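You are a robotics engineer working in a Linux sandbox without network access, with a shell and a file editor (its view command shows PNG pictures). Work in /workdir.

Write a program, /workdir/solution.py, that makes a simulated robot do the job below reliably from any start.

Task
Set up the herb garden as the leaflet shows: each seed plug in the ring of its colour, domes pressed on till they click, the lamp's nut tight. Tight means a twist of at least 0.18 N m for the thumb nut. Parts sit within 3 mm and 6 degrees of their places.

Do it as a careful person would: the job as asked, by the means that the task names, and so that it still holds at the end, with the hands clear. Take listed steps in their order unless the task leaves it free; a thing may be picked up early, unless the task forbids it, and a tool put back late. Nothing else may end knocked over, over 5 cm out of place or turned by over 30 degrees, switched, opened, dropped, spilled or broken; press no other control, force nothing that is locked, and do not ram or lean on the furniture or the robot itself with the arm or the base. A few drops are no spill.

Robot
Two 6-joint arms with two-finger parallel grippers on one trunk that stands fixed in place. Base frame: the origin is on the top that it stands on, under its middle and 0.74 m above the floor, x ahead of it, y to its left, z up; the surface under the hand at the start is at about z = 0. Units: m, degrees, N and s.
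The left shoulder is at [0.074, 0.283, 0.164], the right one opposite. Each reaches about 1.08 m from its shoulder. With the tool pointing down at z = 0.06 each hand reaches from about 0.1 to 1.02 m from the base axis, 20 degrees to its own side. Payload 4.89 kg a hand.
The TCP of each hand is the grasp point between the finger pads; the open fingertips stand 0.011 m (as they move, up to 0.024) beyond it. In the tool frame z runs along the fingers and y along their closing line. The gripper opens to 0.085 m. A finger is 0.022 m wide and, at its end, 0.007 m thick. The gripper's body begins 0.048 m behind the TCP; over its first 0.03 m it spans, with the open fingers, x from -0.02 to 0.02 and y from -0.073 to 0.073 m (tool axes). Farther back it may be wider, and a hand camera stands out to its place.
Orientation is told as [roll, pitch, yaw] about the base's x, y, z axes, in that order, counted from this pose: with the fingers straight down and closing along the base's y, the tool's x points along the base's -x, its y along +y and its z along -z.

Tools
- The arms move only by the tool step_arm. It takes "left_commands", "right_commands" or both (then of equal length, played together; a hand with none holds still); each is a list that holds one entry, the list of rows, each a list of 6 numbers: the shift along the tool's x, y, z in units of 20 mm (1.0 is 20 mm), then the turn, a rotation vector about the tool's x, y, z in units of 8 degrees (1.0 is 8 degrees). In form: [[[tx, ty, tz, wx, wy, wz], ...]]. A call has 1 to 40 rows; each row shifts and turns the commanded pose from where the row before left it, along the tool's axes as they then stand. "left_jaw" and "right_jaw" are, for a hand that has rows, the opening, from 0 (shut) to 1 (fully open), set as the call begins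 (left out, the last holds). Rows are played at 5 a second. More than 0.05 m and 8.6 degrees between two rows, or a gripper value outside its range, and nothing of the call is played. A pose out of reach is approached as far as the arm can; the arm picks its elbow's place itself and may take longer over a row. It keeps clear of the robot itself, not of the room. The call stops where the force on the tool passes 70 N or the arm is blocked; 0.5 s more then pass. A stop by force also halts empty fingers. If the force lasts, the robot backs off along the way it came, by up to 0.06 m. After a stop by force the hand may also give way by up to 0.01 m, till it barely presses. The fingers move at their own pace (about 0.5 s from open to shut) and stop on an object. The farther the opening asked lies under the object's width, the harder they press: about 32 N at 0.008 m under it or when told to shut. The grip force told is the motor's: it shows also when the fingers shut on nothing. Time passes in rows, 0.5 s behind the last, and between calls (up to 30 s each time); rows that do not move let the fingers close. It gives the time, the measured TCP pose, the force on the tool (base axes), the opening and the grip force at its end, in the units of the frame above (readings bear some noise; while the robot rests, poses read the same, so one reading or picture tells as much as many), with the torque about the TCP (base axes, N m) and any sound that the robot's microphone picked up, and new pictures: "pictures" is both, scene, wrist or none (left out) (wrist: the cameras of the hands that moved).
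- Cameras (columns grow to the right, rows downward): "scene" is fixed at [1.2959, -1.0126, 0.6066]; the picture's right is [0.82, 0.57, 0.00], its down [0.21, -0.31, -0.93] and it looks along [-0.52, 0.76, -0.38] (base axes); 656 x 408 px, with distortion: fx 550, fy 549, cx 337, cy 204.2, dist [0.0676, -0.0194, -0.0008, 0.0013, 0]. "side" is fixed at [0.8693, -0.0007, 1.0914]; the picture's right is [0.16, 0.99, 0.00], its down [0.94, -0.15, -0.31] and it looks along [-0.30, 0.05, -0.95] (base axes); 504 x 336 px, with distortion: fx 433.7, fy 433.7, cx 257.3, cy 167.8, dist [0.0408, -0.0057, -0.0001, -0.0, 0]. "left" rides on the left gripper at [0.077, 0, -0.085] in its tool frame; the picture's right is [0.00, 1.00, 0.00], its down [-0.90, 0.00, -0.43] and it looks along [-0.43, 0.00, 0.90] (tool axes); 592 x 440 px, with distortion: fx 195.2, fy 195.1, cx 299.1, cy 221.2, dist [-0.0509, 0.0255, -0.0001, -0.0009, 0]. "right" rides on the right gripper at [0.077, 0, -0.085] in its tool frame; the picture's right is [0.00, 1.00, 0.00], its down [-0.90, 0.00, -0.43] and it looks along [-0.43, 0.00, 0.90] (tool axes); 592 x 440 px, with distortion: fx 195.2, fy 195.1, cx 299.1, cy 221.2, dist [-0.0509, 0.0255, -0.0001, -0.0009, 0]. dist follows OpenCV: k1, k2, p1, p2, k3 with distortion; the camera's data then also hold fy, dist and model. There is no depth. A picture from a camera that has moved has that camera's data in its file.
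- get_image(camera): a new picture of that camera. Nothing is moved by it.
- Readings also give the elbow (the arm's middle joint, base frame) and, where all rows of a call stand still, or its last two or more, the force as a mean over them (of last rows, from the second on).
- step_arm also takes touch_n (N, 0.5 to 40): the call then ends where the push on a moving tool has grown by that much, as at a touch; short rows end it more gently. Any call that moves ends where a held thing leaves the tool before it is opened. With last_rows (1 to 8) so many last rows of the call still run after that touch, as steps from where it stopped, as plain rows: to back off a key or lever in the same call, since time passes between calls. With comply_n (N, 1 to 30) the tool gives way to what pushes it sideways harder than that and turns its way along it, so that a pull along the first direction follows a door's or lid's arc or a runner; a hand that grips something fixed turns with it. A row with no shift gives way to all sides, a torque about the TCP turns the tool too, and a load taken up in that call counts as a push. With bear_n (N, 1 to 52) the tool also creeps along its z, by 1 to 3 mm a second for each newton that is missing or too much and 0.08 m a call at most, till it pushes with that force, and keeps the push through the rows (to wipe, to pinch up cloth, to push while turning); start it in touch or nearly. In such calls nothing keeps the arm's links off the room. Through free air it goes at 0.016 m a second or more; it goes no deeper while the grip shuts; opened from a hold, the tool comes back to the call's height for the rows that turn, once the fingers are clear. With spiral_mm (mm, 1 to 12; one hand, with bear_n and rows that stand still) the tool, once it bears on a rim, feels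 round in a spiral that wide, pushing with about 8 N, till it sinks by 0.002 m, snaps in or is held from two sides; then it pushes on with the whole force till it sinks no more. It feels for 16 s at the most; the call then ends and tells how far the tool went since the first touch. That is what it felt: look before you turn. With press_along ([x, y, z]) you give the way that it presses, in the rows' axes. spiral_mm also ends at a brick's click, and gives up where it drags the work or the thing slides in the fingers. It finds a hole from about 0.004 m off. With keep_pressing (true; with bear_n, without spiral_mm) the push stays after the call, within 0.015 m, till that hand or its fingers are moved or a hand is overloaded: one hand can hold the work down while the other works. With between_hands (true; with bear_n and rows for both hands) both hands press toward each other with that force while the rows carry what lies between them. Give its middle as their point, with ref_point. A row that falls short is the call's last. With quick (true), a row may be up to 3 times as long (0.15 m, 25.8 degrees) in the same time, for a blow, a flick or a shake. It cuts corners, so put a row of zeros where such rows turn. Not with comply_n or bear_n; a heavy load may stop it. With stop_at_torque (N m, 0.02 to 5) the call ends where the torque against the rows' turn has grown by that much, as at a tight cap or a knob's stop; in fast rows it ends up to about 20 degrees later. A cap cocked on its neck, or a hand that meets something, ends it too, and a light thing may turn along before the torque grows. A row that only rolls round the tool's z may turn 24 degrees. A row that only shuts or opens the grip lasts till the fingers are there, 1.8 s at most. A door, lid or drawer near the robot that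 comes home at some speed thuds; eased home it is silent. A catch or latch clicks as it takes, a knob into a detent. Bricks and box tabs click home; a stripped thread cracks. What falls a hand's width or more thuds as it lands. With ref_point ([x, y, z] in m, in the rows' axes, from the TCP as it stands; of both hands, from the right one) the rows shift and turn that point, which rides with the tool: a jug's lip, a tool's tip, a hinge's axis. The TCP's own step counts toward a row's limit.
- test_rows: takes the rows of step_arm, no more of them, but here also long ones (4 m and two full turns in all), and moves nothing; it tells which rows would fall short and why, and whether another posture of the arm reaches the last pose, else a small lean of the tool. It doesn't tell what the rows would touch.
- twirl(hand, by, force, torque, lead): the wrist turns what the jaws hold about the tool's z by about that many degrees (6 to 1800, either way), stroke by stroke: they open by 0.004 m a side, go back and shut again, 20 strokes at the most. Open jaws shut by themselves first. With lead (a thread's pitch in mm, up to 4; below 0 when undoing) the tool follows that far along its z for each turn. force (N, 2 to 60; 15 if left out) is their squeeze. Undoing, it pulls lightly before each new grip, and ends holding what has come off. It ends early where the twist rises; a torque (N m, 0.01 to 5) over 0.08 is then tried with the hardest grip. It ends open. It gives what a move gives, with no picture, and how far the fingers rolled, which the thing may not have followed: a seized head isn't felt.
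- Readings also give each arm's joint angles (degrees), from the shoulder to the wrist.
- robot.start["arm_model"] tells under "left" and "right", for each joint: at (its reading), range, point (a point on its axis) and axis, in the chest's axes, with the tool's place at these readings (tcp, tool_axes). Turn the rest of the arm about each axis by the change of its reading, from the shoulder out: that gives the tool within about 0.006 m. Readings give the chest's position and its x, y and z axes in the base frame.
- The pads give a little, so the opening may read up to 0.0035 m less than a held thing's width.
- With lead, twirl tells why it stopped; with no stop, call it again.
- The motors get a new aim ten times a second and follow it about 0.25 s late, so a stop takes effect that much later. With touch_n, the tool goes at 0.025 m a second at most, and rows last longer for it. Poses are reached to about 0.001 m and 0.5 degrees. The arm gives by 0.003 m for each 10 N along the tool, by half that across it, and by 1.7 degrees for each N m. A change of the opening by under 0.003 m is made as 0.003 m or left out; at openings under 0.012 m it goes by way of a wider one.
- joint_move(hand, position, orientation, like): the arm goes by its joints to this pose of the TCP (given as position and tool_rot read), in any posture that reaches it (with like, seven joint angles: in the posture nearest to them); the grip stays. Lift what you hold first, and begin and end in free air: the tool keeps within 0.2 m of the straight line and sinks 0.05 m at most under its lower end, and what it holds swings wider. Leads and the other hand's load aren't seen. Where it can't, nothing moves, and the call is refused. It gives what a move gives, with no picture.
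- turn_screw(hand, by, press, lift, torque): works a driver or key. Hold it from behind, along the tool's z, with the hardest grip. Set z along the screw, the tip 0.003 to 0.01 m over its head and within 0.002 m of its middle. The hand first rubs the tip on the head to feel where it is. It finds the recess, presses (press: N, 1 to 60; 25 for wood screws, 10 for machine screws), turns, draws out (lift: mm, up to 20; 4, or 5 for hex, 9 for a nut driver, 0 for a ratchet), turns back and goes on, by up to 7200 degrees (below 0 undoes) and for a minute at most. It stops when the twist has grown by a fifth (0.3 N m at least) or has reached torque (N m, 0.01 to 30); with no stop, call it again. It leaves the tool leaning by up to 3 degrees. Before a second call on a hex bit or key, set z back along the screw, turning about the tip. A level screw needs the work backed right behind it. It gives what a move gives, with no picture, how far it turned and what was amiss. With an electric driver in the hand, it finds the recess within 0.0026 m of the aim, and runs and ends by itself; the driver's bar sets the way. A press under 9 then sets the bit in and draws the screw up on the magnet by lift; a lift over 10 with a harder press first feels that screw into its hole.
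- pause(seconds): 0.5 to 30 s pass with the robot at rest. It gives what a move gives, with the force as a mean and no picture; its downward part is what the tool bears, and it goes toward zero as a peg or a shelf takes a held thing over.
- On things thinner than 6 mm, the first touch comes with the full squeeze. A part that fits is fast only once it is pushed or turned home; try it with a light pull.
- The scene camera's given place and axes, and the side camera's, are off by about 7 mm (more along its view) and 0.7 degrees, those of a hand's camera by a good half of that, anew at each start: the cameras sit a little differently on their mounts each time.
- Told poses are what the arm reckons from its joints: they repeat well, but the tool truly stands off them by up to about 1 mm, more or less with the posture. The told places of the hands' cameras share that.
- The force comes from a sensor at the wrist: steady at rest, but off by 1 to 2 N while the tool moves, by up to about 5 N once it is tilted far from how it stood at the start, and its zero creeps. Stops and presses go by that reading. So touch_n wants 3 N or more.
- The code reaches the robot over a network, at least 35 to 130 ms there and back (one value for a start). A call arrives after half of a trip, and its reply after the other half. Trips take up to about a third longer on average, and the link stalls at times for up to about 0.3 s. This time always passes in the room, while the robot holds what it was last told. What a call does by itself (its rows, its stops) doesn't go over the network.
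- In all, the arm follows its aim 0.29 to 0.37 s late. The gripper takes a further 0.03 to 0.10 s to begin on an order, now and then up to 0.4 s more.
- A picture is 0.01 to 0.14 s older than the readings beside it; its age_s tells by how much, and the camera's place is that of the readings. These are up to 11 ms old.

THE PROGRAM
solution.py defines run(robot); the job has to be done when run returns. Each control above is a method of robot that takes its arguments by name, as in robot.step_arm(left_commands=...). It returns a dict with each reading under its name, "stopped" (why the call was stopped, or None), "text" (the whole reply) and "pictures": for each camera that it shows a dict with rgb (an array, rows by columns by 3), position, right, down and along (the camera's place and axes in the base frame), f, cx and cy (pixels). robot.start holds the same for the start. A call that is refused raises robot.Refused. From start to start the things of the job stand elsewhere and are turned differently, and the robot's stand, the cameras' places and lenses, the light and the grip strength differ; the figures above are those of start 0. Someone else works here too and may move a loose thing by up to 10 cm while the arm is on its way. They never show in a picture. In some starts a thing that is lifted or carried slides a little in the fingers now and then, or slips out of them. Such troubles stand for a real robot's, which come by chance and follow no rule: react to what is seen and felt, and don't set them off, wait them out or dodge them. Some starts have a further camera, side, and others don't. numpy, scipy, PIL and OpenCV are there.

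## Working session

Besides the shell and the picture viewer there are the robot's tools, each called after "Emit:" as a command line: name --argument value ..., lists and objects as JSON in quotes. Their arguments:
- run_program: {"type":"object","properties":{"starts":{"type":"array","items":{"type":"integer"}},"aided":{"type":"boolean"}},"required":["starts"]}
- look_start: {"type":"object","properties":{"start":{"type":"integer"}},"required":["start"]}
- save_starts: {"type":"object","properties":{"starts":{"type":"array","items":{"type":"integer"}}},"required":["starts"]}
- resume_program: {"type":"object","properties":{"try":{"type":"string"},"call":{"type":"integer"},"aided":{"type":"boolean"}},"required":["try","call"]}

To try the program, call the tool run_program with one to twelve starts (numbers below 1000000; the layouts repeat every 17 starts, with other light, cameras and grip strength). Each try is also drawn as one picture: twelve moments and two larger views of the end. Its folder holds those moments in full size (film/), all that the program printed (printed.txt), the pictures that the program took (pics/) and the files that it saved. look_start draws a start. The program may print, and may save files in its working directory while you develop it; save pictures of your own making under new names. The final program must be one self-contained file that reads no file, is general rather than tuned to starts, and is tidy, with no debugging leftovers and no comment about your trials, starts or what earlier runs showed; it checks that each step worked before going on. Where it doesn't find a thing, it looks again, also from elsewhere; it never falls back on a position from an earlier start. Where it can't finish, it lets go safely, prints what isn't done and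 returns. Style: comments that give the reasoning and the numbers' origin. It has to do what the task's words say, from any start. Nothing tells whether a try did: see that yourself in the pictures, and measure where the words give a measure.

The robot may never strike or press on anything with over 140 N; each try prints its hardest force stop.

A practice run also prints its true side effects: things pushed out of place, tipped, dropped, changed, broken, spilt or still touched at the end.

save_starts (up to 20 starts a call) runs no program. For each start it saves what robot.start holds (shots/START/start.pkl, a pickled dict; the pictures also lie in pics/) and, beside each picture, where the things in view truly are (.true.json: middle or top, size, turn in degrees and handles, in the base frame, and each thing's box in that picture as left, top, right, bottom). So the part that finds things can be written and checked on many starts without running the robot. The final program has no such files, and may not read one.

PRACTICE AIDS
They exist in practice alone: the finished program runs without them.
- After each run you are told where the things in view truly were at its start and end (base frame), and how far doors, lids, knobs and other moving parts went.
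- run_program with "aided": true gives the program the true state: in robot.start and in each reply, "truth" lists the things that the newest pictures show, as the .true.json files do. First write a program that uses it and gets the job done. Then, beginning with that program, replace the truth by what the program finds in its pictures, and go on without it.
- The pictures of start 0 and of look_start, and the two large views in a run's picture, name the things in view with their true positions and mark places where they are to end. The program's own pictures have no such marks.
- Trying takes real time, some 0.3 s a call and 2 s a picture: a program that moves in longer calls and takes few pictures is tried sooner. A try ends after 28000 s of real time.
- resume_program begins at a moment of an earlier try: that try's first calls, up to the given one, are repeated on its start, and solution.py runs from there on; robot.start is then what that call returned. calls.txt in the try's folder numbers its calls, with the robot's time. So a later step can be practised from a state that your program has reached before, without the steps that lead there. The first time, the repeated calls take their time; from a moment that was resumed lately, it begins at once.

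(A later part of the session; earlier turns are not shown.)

```bash
cd /workdir/dev; python3 fs.py 020_start1006 76 150 | cut -c1-210
```

```text
#76 t203 r r5  p[531.8,-426.8,126.1] [0.2,0.0,-15.5] F[0.2,0.0,-0.8] w50.4 g42  
#77 t205 r r7  p[531.5,-427.1,126.2] [0.4,-29.9,-15.9] F[0.3,0.5,-0.1] w50.4 g43  
#78 t206 r r3 jaw=0.753 p[531.6,-427.1,126.1] [0.4,-29.8,-15.9] F[-0.2,0.5,0.1] w64.1 g0  
#79 t208 r r3 jaw=0.0 p[531.6,-427.1,126.1] [0.4,-29.8,-15.9] F[-0.2,0.6,0.1] w0.0 g34  
#80 t209 r r1  p[531.6,-427.1,126.2] [0.4,-29.8,-15.9] F[0.0,0.3,-0.1] w0.0 g34  
#81 t211 r r3 jaw=1.0 p[531.6,-427.1,126.1] [0.4,-29.8,-15.9] F[0.0,0.4,0.3] w85.1 g0  
#82 t215 r r15 jaw=1.0 p[586.8,-470.9,240.1] [0.3,-0.2,0.0] F[-0.6,0.2,-0.5] w85.1 g0  
#84 t217 r r7 jaw=1.0 p[586.7,-391.4,240.0] [0.3,-0.2,0.0] F[-0.1,-0.9,-0.4] w85.1 g0  
     fit[72] take_stock v[83, 85] 0.97 basket (539.2 -429.0 20.0) yaw -104.4 tilt 78.1 moved [0.1, 0.3, 0.9] err [-0.3, 0.3, -0.9] true yaw 78 tilt 78
     fit[73] take_stock v[83, 85] 0.97 basket (539.2 -429.0 19.9) yaw -104.3 tilt 78.1 moved [0.1, 0.3, 0.9] err [-0.3, 0.3, -0.9] true yaw 78 tilt 78
     fit[74] take_stock v[83, 85] 0.19 basket (407.6 -652.7 22.0) yaw 169.4 tilt 77.1 moved [-1.9, -2.7, 2.1] err [-122.0, -107.0, -6.3] true yaw 92 tilt 0
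#86 t229 r r10 jaw=0.729 p[606.5,-337.4,144.8] [0.2,-0.1,0.5] F[0.1,-0.4,0.3] w62.4 g0  
     fit[81] measure v[87] 1.00 basket (529.3 -337.6 5.6) yaw 0.5 tilt 0.1 moved [-0.1, 0.4, -0.5] err [0.3, 0.4, 0.6] true yaw 92 tilt 0
#88 t232 r r8  p[529.6,-337.4,92.6] [0.2,-0.1,0.5] F[-0.3,-0.1,0.1] w62.4 g0  
     fit[85] measure v[87, 89] 0.94 basket (528.3 -338.0 5.4) yaw 0.7 tilt 1.2 moved [-0.4, -0.2, -0.2] err [-0.0, 0.1, 0.3] true yaw 92 tilt 0
     fit[86] measure v[87, 89] 0.90 basket (529.4 -337.8 5.0) yaw 0.7 tilt 0.0 moved [1.0, 0.3, 0.0] err [0.4, 0.2, 0.0] true yaw 92 tilt 0
#90 t233 r r3  p[529.5,-337.3,91.9] [0.2,-0.1,0.5] F[0.0,-0.3,0.2] w62.4 g0  
#91 t236 r r11 touch_n=4 p[529.7,-337.0,66.9] [0.2,-0.1,0.5] F[-0.1,-0.3,0.3] w62.4 g0  
#92 t238 r r4 jaw=0.0 p[529.6,-337.0,67.2] [0.3,-0.1,0.5] F[-0.2,-0.1,0.1] w52.1 g43  
#93 t242 r r13  p[591.1,-181.3,177.3] [0.0,0.0,14.2] F[-0.9,-0.8,-0.4] w52.1 g42  
     fit[87] trial v[94] 0.83 basket (590.2 -181.4 115.1) yaw 14.2 tilt 0.9 moved [-0.2, 0.1, 0.0] err [-0.4, -0.3, 0.1] true yaw 105 tilt 0
     fit[95] trial v[94] 0.86 basket (589.8 -181.6 115.2) yaw 14.2 tilt 1.4 moved [0.3, 0.2, 0.1] err [-0.5, -0.3, 0.2] true yaw 105 tilt 0
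     fit[179] follow_garden v[94] 0.85 tank (524.0 -121.0 -0.0) yaw 89.3 tilt 0.0 moved [0.3, -0.1, 0.0] err [0.7, 0.2, -0.5] true yaw 90 tilt 0
     fit[180] seat v[94] 0.94 deck (523.9 -120.8 68.0) yaw 89.0 tilt 0.3 moved [0.0, -0.0, 0.0] err [-0.2, 0.2, -0.5] true yaw 89 tilt 0
#95 t246 r r7  p[517.0,-201.0,157.5] [0.3,-0.9,14.2] F[0.0,-0.5,0.4] w52.1 g42  
     fit[181] trial v[96] 0.81 basket (516.5 -200.7 94.9) yaw 14.2 tilt 0.4 moved [-0.3, -0.0, -0.4] err [-0.3, 0.3, -0.1] true yaw 105 tilt 1
     fit[187] trial v[96] 0.86 basket (517.7 -200.1 94.7) yaw 14.2 tilt 1.2 moved [-0.5, 0.1, -0.6] err [0.1, 0.5, -0.3] true yaw 105 tilt 1
     fit[273] follow_garden v[96] 0.95 tank (524.0 -121.1 0.0) yaw 89.3 tilt 0.0 moved [-0.0, -0.2, 0.0] err [0.6, 0.0, -0.5] true yaw 90 tilt 0
     fit[274] seat v[94, 96] 0.97 deck (523.9 -120.9 68.0) yaw 89.1 tilt 0.3 moved [0.0, 0.0, 0.0] err [-0.2, 0.1, -0.5] true yaw 89 tilt 0
#97 t251 r r3  p[516.9,-201.1,157.5] [0.5,-1.3,14.2] F[0.2,-0.4,0.3] w52.1 g42  
#98 t256 r r23 touch_n=4 p[516.3,-200.9,109.2] [0.4,-1.3,14.2] F[-0.2,-0.8,0.3] w52.1 g42 stopped in row 23 (right hand): the force on the tool change 
#99 t257 r r3 bear_n=6.3 p[516.4,-200.9,109.1] [0.5,-1.3,14.2] F[-2.4,-1.2,7.3] w52.1 g43  
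#100 t258 r r3 jaw=0.731 p[518.1,-201.0,109.5] [0.2,-1.8,14.3] F[-0.8,-0.4,-0.2] w62.4 g0 stopped in row 1 (right hand): the force on the tool passed  
#101 t260 r r6 jaw=0.734 p[516.0,-201.0,153.7] [0.2,0.2,14.3] F[0.1,-0.1,-0.6] w62.4 g0  
     fit[275] sits v[102] 0.04 basket (518.6 -200.9 44.1) yaw 14.3 tilt 0.1 moved [2.0, -0.0, -0.0] err [3.7, 1.1, -6.9] true yaw 108 tilt 0
#103 t263 r r7 jaw=0.734 p[590.4,-182.3,153.9] [0.2,0.2,14.3] F[-0.6,-0.4,-0.1] w62.4 g0  
     fit[276] sits v[104] 0.29 basket (515.9 -201.3 44.1) yaw 14.3 tilt 0.0 moved [-0.8, -0.5, -0.0] err [0.9, 0.7, -6.9] true yaw 108 tilt 0
#105 t268 r r21 jaw=0.734 p[497.3,-126.3,154.9] [0.4,0.0,104.1] F[0.5,-0.5,-0.3] w62.4 g0  
     fit[277] sits v[106] 0.45 basket (516.0 -202.7 44.1) yaw 14.3 tilt 0.1 moved [-0.7, -1.8, -0.0] err [1.0, -0.7, -6.9] true yaw 108 tilt 0
#107 t275 r r29  p[590.1,-121.5,299.6] [0.1,0.2,-0.1] F[-0.1,-0.1,0.3] w62.4 g0  
     fit[278] find_garden v[108] 0.49 tank (528.1 -123.2 0.0) yaw 85.7 tilt 0.0 moved [4.2, -1.4, 0.0] err [-9.2, 13.6, -0.5] true yaw 94 tilt 0
#109 t280 r r19  p[526.2,-46.2,299.9] [0.4,-0.1,79.9] F[0.5,-0.2,-0.3] w62.4 g0  
     fit[279] find_garden v[110] 0.56 tank (527.9 -123.0 0.0) yaw 85.6 tilt 0.0 moved [3.9, -1.1, 0.0] err [-9.4, 13.9, -0.5] true yaw 94 tilt 0
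#111 t284 r r15 jaw=0.734 p[516.3,-201.8,153.9] [0.4,-0.1,79.9] F[-0.2,-0.7,0.2] w62.4 g0  
     fit[280] sits v[112] 0.15 basket (515.6 -198.7 44.1) yaw 85.6 tilt 0.1 moved [0.2, 3.4, -0.0] err [0.6, 3.3, -6.9] true yaw 108 tilt 0
#113 t286 r r7 jaw=0.734 p[528.9,-125.8,153.8] [0.1,-0.3,79.9] F[-0.2,-1.0,-0.1] w62.4 g0  
     fit[281] sits v[114] 0.50 basket (515.4 -203.3 44.1) yaw 85.6 tilt 0.0 moved [-0.1, -1.2, -0.0] err [0.4, -1.3, -6.9] true yaw 108 tilt 0
#115 t289 r r7 jaw=0.734 p[515.3,-203.0,154.1] [0.1,-0.3,79.9] F[0.1,0.7,0.0] w62.4 g0  
     fit[282] sits v[116] 0.69 basket (514.8 -200.4 44.1) yaw 85.6 tilt 0.1 moved [-0.5, 2.9, 0.0] err [-0.2, 1.6, -6.9] true yaw 108 tilt 0
#117 t297 r r22 jaw=0.729 p[608.2,-536.4,140.0] [0.3,-0.3,-14.3] F[0.1,0.2,0.8] w62.4 g0  
     fit[287] measure v[118] 1.00 basket (535.1 -516.6 3.4) yaw 0.5 tilt 0.3 moved [1.0, 1.0, 1.5] err [-0.0, 0.5, -1.6] true yaw 92 tilt 0
#119 t300 r r8  p[534.2,-516.0,89.5] [-0.1,-0.1,-14.8] F[0.0,-0.3,0.6] w62.4 g0  
     fit[292] measure v[118, 120] 0.91 basket (533.9 -516.8 5.2) yaw 0.5 tilt 1.2 moved [-0.5, -0.2, 1.8] err [-0.5, 0.4, 0.2] true yaw 92 tilt 0
     fit[293] measure v[118, 120] 0.86 basket (534.9 -516.5 5.0) yaw 0.3 tilt 0.0 moved [1.0, 0.3, 0.0] err [-0.1, 0.5, 0.0] true yaw 92 tilt 0
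#121 t301 r r3  p[534.3,-516.2,90.5] [-0.1,-0.1,-14.8] F[0.2,-0.3,0.5] w62.4 g0  
#122 t303 r r3  p[534.6,-516.9,91.5] [-0.1,-0.1,-14.8] F[0.1,0.0,0.3] w62.4 g0  
#123 t306 r r11 touch_n=4 p[534.8,-516.4,66.0] [-0.1,-0.1,-14.8] F[-0.1,0.0,0.2] w62.4 g0  
#124 t307 r r4 jaw=0.0 p[534.8,-516.4,66.1] [-0.1,-0.1,-14.8] F[-0.2,0.1,0.3] w50.4 g42  
#125 t314 r r26  p[580.5,-72.6,175.3] [0.0,-0.2,40.5] F[0.1,0.0,0.4] w50.4 g43  
     fit[294] trial v[126] 0.92 basket (580.0 -72.8 113.7) yaw 55.5 tilt 0.8 moved [-0.4, -0.1, -0.5] err [-0.7, -0.6, -0.3] true yaw 146 tilt 0
     fit[295] follow_garden v[126] 0.29 tank (527.9 -122.5 0.0) yaw 86.6 tilt 0.0 moved [-0.0, 0.3, 0.0] err [-9.5, 14.2, -0.5] true yaw 94 tilt 0
#127 t318 r r16  p[594.1,-122.3,299.9] [0.1,0.1,0.1] F[-0.1,0.5,-0.1] w50.4 g43  
     fit[296] find_garden v[128] 0.51 tank (528.4 -123.0 0.0) yaw 85.8 tilt 0.0 moved [0.5, -0.0, 0.0] err [-8.9, 13.9, -0.5] true yaw 94 tilt 0
#129 t321 r r9  p[599.2,-128.5,176.3] [0.1,-0.6,-4.3] F[0.1,0.0,0.1] w50.4 g43  
     fit[297] trial v[130] 0.87 basket (599.1 -128.2 114.6) yaw 10.7 tilt 0.6 moved [0.1, 0.1, -0.1] err [-0.6, -0.2, -0.4] true yaw 102 tilt 1
     fit[298] follow_garden v[130] 0.30 tank (528.2 -122.8 0.0) yaw 85.2 tilt 0.0 moved [-0.2, 0.3, 0.0] err [-9.1, 14.1, -0.5] true yaw 94 tilt 0
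     fit[299] seat v[130] 0.39 deck (527.9 -122.8 68.0) yaw 84.7 tilt 0.5 moved [-0.4, 0.0, -0.0] err [-0.2, 0.2, -7.5] true yaw 86 tilt 0
#131 t324 r r7  p[522.0,-122.5,156.9] [0.1,-0.9,-4.3] F[-0.2,-0.2,0.2] w50.4 g43  
     fit[300] trial v[132] 0.90 basket (522.1 -122.2 95.0) yaw 10.7 tilt 0.3 moved [-0.0, 0.1, -0.2] err [-0.7, 0.8, -0.0] true yaw 102 tilt 1
     fit[301] follow_garden v[132] 0.31 tank (528.8 -123.0 0.0) yaw 85.6 tilt 0.0 moved [0.4, -0.0, 0.0] err [-8.5, 13.8, -0.5] true yaw 94 tilt 0
     fit[302] seat v[130, 132] 0.34 deck (528.9 -124.0 68.0) yaw 85.4 tilt 0.7 moved [0.5, -1.1, 0.0] err [0.8, -0.9, -7.5] true yaw 86 tilt 0
#133 t325 r r3  p[522.9,-124.0,156.9] [0.1,-0.9,-4.3] F[0.1,-0.1,-0.2] w50.4 g43  
#134 t330 r r23 touch_n=4 p[522.7,-123.5,116.8] [0.1,-0.9,-4.3] F[-0.2,-0.1,1.0] w50.4 g43 stopped in row 20 (right hand): the force on the tool change 
#135 t331 r r3 bear_n=5.8 p[522.5,-123.6,116.8] [0.2,-1.0,-4.3] F[-1.4,-0.7,5.2] w50.4 g43  
#136 t333 r r3 jaw=0.711 p[522.5,-123.6,116.7] [0.2,-1.0,-4.3] F[-0.1,-0.1,0.4] w61.3 g0  
#137 t335 r r6 jaw=0.721 p[522.1,-124.0,151.6] [0.3,-0.4,-4.3] F[0.4,0.1,-0.5] w61.3 g0  
     fit[303] sits v[138] 0.09 basket (526.1 -123.3 43.9) yaw 10.7 tilt 0.1 moved [3.1, 0.3, -0.0] err [4.2, -0.3, -7.1] true yaw 101 tilt 0
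#139 t338 r r7 jaw=0.721 p[600.1,-129.7,153.9] [0.2,-0.2,-4.2] F[-0.8,-0.8,-0.7] w61.3 g0  
     fit[304] sits v[140] 0.30 basket (522.9 -123.2 43.9) yaw 10.8 tilt 0.0 moved [-0.3, 0.4, -0.0] err [0.9, -0.2, -7.1] true yaw 101 tilt 0
#141 t343 r r21 jaw=0.721 p[528.5,-46.6,153.1] [-0.1,-0.2,85.7] F[0.3,-0.5,-0.2] w61.3 g0  
     fit[305] sits v[142] 0.48 basket (522.8 -123.7 43.9) yaw 10.7 tilt 0.0 moved [-0.4, -0.0, -0.0] err [0.8, -0.7, -7.1] true yaw 101 tilt 0
#143 t349 r r25  p[593.7,-122.3,299.8] [0.1,-0.2,0.1] F[0.3,0.2,-0.4] w61.3 g0  
     fit[306] find_garden v[144] 0.48 tank (528.7 -122.1 0.0) yaw 85.7 tilt 0.0 moved [0.3, 0.8, 0.0] err [-8.6, 14.7, -0.5] true yaw 94 tilt 0
#145 t354 r r19  p[530.1,-46.4,299.5] [-0.3,-0.1,80.0] F[0.0,-0.3,-0.2] w61.3 g0  
     fit[307] find_garden v[146] 0.50 tank (528.9 -122.1 0.0) yaw 85.7 tilt 0.0 moved [0.5, 0.9, 0.0] err [-8.4, 14.8, -0.5] true yaw 94 tilt 0
#147 t362 r r34  p[530.1,-198.4,299.3] [0.2,0.2,-80.1] F[0.1,0.1,-0.4] w61.3 g0  
     fit[308] find_garden v[148] 0.44 tank (528.9 -123.0 0.0) yaw 85.6 tilt 0.0 moved [0.5, -0.1, 0.0] err [-8.4, 13.8, -0.5] true yaw 94 tilt 0
#149 t365 r r12 jaw=0.721 p[522.7,-122.4,153.6] [0.2,0.2,-80.1] F[0.5,-0.2,0.4] w61.3 g0  
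     fit[309] sits v[150] 0.46 basket (522.7 -122.5 44.0) yaw 85.7 tilt 0.0 moved [0.3, -0.2, -0.0] err [0.7, 0.5, -7.0] true yaw 101 tilt 0
```

View /workdir/runs/020_start1006/film.png

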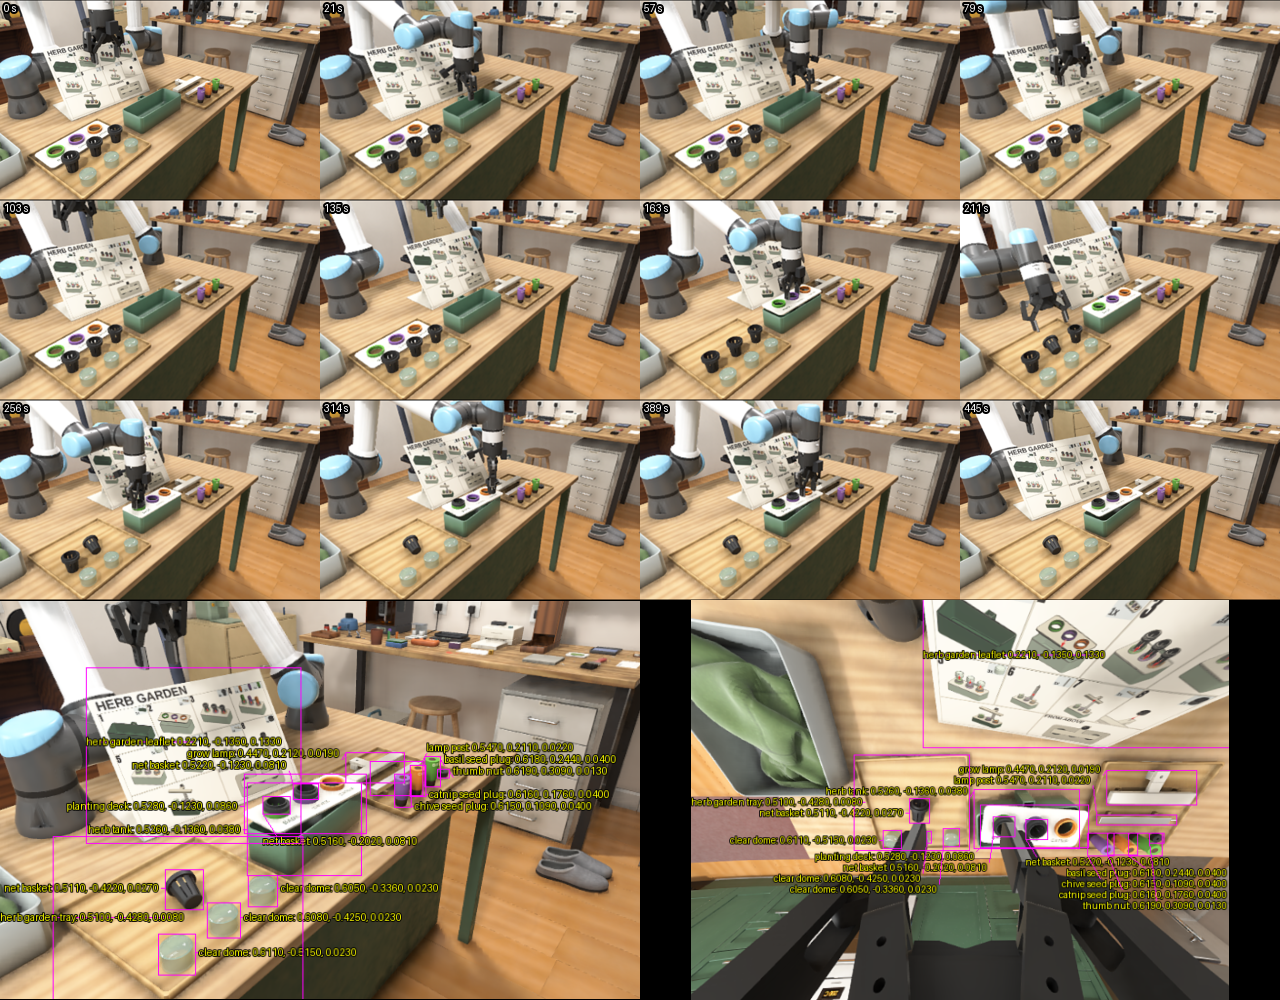

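```bash
cd /workdir; wc -l src/*.py; cat build.sh; cat src/3_arm.py
```

```text
  345 src/1_shapes.py
  405 src/2_vision.py
  191 src/3_arm.py
  136 src/4_plan.py
  626 src/5_task.py
 1703 total
#!/bin/bash
# usage: build.sh [final | extra dev lines]
cd /workdir; cat src/[0-9]_*.py > solution.py
if [ "$1" != final ]; then cat dev/tail.py >> solution.py; echo "$1" >> solution.py; fi
python3 -m py_compile solution.py && wc -l solution.py


# -------------------------------------------------------------------- arms

class Mishap(Exception):
    """Something did not go as it should; the step may be tried again."""


DOWN = frame(axes=np.diag([-1.0, 1.0, -1.0]))   # the tool at orientation [0, 0, 0]
JOINTS = [0, 1, 3, 4, 5, 6]                     # the third of the seven told angles is no joint
CAMERA_OFFSET = 0.077                           # along the tool's x


def pointing_down(place, yaw=0.0):
    return frame(place) @ turn(Z, yaw) @ DOWN


def line(start, goal, roll=0.0, pace=0.028):
    """Poses for rows along a straight line, eased at both ends.

    `roll` is the part of the turn that the last joint makes, which decides the
    way round. Easing peaks at 1.5 times the mean, and a row may hold 0.05 m and 8.6 degrees.
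    """
    rest = turn_of(relative(start, goal @ turn(Z, -roll)))
    shift = goal[:3, 3] - start[:3, 3]
    count = int(max(np.linalg.norm(shift) / pace, np.linalg.norm(rest + roll * Z) / 5.4)) + 2
    evenly = np.arange(1, count + 1) / count
    return [shifted(start @ turn(rest, share) @ turn(Z, share * roll), share * shift)
            for share in evenly ** 2 * (3 - 2 * evenly)]


class Arm:
    """One arm: its readings, its kinematics, what it holds, and its plain moves."""

    def __init__(self, robot, side):
        start, model = robot.start, robot.start["arm_model"][side]
        chest = frame(start["chest position"], np.transpose(start["chest axes"]))
        self.robot, self.side = robot, side
        self.zero, self.limits = np.array(model["at"])[JOINTS], np.array(model["range"])[JOINTS]
        self.pivots = carry(chest, np.array(model["point"])[JOINTS])
        self.axes = np.array(model["axis"])[JOINTS] @ chest[:3, :3].T
        self.home = chest @ frame(model["tcp"], np.transpose(model["tool_axes"]))
        self.roll_sign = np.sign(self.axes[5] @ self.home[:3, 2])
        self.outward = np.sign(self.pivots[0, 1]) * Y
        self.load = None        # the thing in the fingers
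        self.grasp = None       # its pose in the tool's frame
        self.asked = 0.085      # the opening that the jaws were last told
        self.clicked = False
        self.read(start)
        self.unloaded = self.force[2]   # what the sensor reads in free air
        self.parking = self.tool
        self.camera = Camera(start["pictures"][side], self.tool)

    def read(self, reply):
        roll_pitch_yaw = Rotation.from_euler("xyz", reply[f"{self.side}_tool_rot"], degrees=True)
        self.tool = frame(reply[f"{self.side}_position"], roll_pitch_yaw.as_matrix()) @ DOWN
        self.aim = self.tool
        self.opening = reply[f"{self.side}_width"]
        self.force = np.array(reply[f"{self.side}_ft_force"])
        self.stopped = reply.get("stopped")
        self.clicked |= any(line.startswith("heard") and ("snap" in line or "click" in line)
                            for line in reply.get("text", "").splitlines())
        if self.load:
            self.load.pose = self.tool @ self.grasp

    def forward(self, joints):
        """The tool's pose at these joint angles, and each joint's pivot and axis."""
        motion, pivots, axes = np.eye(4), [], []
        for pivot, axis, change in zip(self.pivots, self.axes, np.radians(joints - self.zero)):
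            pivots.append(carry(motion, pivot))
            axes.append(motion[:3, :3] @ axis)
            motion = motion @ twist(np.r_[0, 0, 0, axis * change], pivot)
        return motion @ self.home, np.array(pivots), np.array(axes)

    def solve(self, tool):
        """The joint angles for this pose in the arm's usual posture, or None if it has none."""
        joints, change = self.zero.copy(), relative(self.home, tool)
        joints[5] += self.roll_sign * np.degrees(np.arctan2(change[1, 0] - change[0, 1],
                                                            change[0, 0] + change[1, 1]))
        for _ in range(20):
            reached, pivots, axes = self.forward(joints)
            error = np.r_[tool[:3, 3] - reached[:3, 3],
                          np.radians(turn_of(tool @ np.linalg.inv(reached)))]
            if abs(error).max() < 1e-4:
                joints[5] = (joints[5] + 180) % 360 - 180
                inside = (joints > self.limits[:, 0] + 3) & (joints < self.limits[:, 1] - 3)
                return joints if inside.all() else None
            rates = np.c_[np.cross(axes, reached[:3, 3] - pivots), axes].T
            step = np.linalg.solve(rates.T @ rates + 1e-4 * np.eye(6), rates.T @ error)
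            joints += np.degrees(step / max(1, abs(step).max() / 0.5))
        return None

    def skeleton(self, joints):
        """The arm as a chain of balls, from the shoulder to the gripper's body: centres and radii.

        The upper arm stands beside the base, on its inner side, and the housing of
        the shoulder farther still. That swings forward when the arm swings out, so
        the arc along which it has come must be free as well.
        """
        tool, pivots, axes = self.forward(joints)
        elbow = pivots[2] + axes[1] * ((pivots[1] - pivots[2]) @ axes[1])
        housing = pivots[1] + 0.05 * unit(pivots[1] - pivots[0])
        arc = [pivots[0] + carry(turn(Z, -self.outward[1] * swing), housing - pivots[0])
               for swing in range(6, 50, 6)]
        corners = [housing, pivots[1], elbow, *pivots[2:], carry(tool, -0.15 * Z)]
        links = [np.linspace(a, b, 2 + int(np.linalg.norm(b - a) / 0.02))
                 for a, b in itertools.pairwise(corners)]
        centres = np.vstack([arc, *links])
        return centres, np.where(np.arange(len(centres)) < len(arc) + len(links[0]), 0.07, 0.052)

    def play(self, poses, opening=None, **options):
        """One call of step_arm through these poses. Raises if the load is gone afterwards."""
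        steps = [relative(a, b) for a, b in itertools.pairwise([self.aim, *poses])]
        rows = [np.r_[step[:3, 3] / 0.02, turn_of(step) / 8].tolist() for step in steps]
        options[f"{self.side}_commands"] = [rows]
        if opening is not None:
            self.asked = float(np.clip(opening, 0, 0.085))
            options[f"{self.side}_jaw"] = self.asked / 0.085
        self.read(self.robot.step_arm(**options))
        if not self.stopped:
            # Rows go on from the last aim, which the arm reaches in steps of 1 mm and 0.5 degrees.
            off = relative(self.tool, poses[-1])
            self.aim = self.tool @ twist(np.r_[off[:3, 3].clip(-0.55 * MM, 0.55 * MM),
                                               np.radians(turn_of(off).clip(-0.3, 0.3))], np.zeros(3))
        if self.load and self.empty:
            raise Mishap(f"the {self.load.kind.name} is not in the fingers")

    @property
    def empty(self):
        return self.opening < self.asked + 2 * MM

    def wait(self, rows=2, **options):
        self.play([self.aim] * rows, **options)

    def follow(self, poses, opening=None):
        """Go through these poses in free air."""
        for first in range(0, len(poses), 40):
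            self.play(poses[first:first + 40], opening)
            if self.stopped and "left the tool" in self.stopped:
                # Only a jolt, since play() found the load still there: go on from here.
                rest = poses[first:]
                distances = [np.linalg.norm(relative(self.tool, pose) - np.eye(4)) for pose in rest]
                nearest = int(np.argmin(distances))
                return self.follow(line(self.tool, rest[nearest]) + rest[nearest + 1:], opening)
            if self.stopped:
                raise Mishap(f"the {self.side} arm was stopped: {self.stopped}")
        self.unloaded = self.force[2]

    def settle(self, goal):
        """Go a short way to this pose, and again if a push before has left the aim elsewhere."""
        for _ in range(3):
            off = relative(self.aim, goal)
            if abs(off[:3, 3]).max() < 0.15 * MM and abs(turn_of(off)).max() < 0.1:
                return
            self.follow(line(self.aim, goal, pace=0.012) + [goal])

    def rise(self, height):
        self.follow(line(self.aim, shifted(self.aim, height * Z), pace=0.02))

    def lower(self, depth):
        """Go straight down till something is touched; rows of 2.5 mm end it gently."""
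        count = min(40, int(depth / 0.0025) + 1)
        self.play([shifted(self.aim, -Z * depth * (row + 1) / count) for row in range(count)],
                  touch_n=4)

    def sink(self, lowest, force):
        """Go down till the load rests on something; False if nothing bears it above that height."""
        for _ in range(15):
            if self.tool[2, 3] < lowest + MM:
                break
            self.lower(self.aim[2, 3] - lowest)
            if not self.stopped:
                break
            # A scrape along a guide ends the feeling move too, but gives way to a steady push.
            touched = self.tool[2, 3]
            self.press(force)
            if touched - self.tool[2, 3] < 1.2 * MM and self.force[2] - self.unloaded > force / 2:
                return True
        return False

    def press(self, force):
        self.wait(3, bear_n=float(np.clip(force + self.unloaded, 1, 52)),
                  press_along=(-Z @ self.tool[:3, :3]).tolist())

    def let_go(self, opening):
        self.load = None
        self.wait(3, opening=opening)

    def look(self):
        picture = self.robot.get_image(camera=self.side)["pictures"][self.side]
        return View(picture, self.camera, self.tool, self.opening, self.load)
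```

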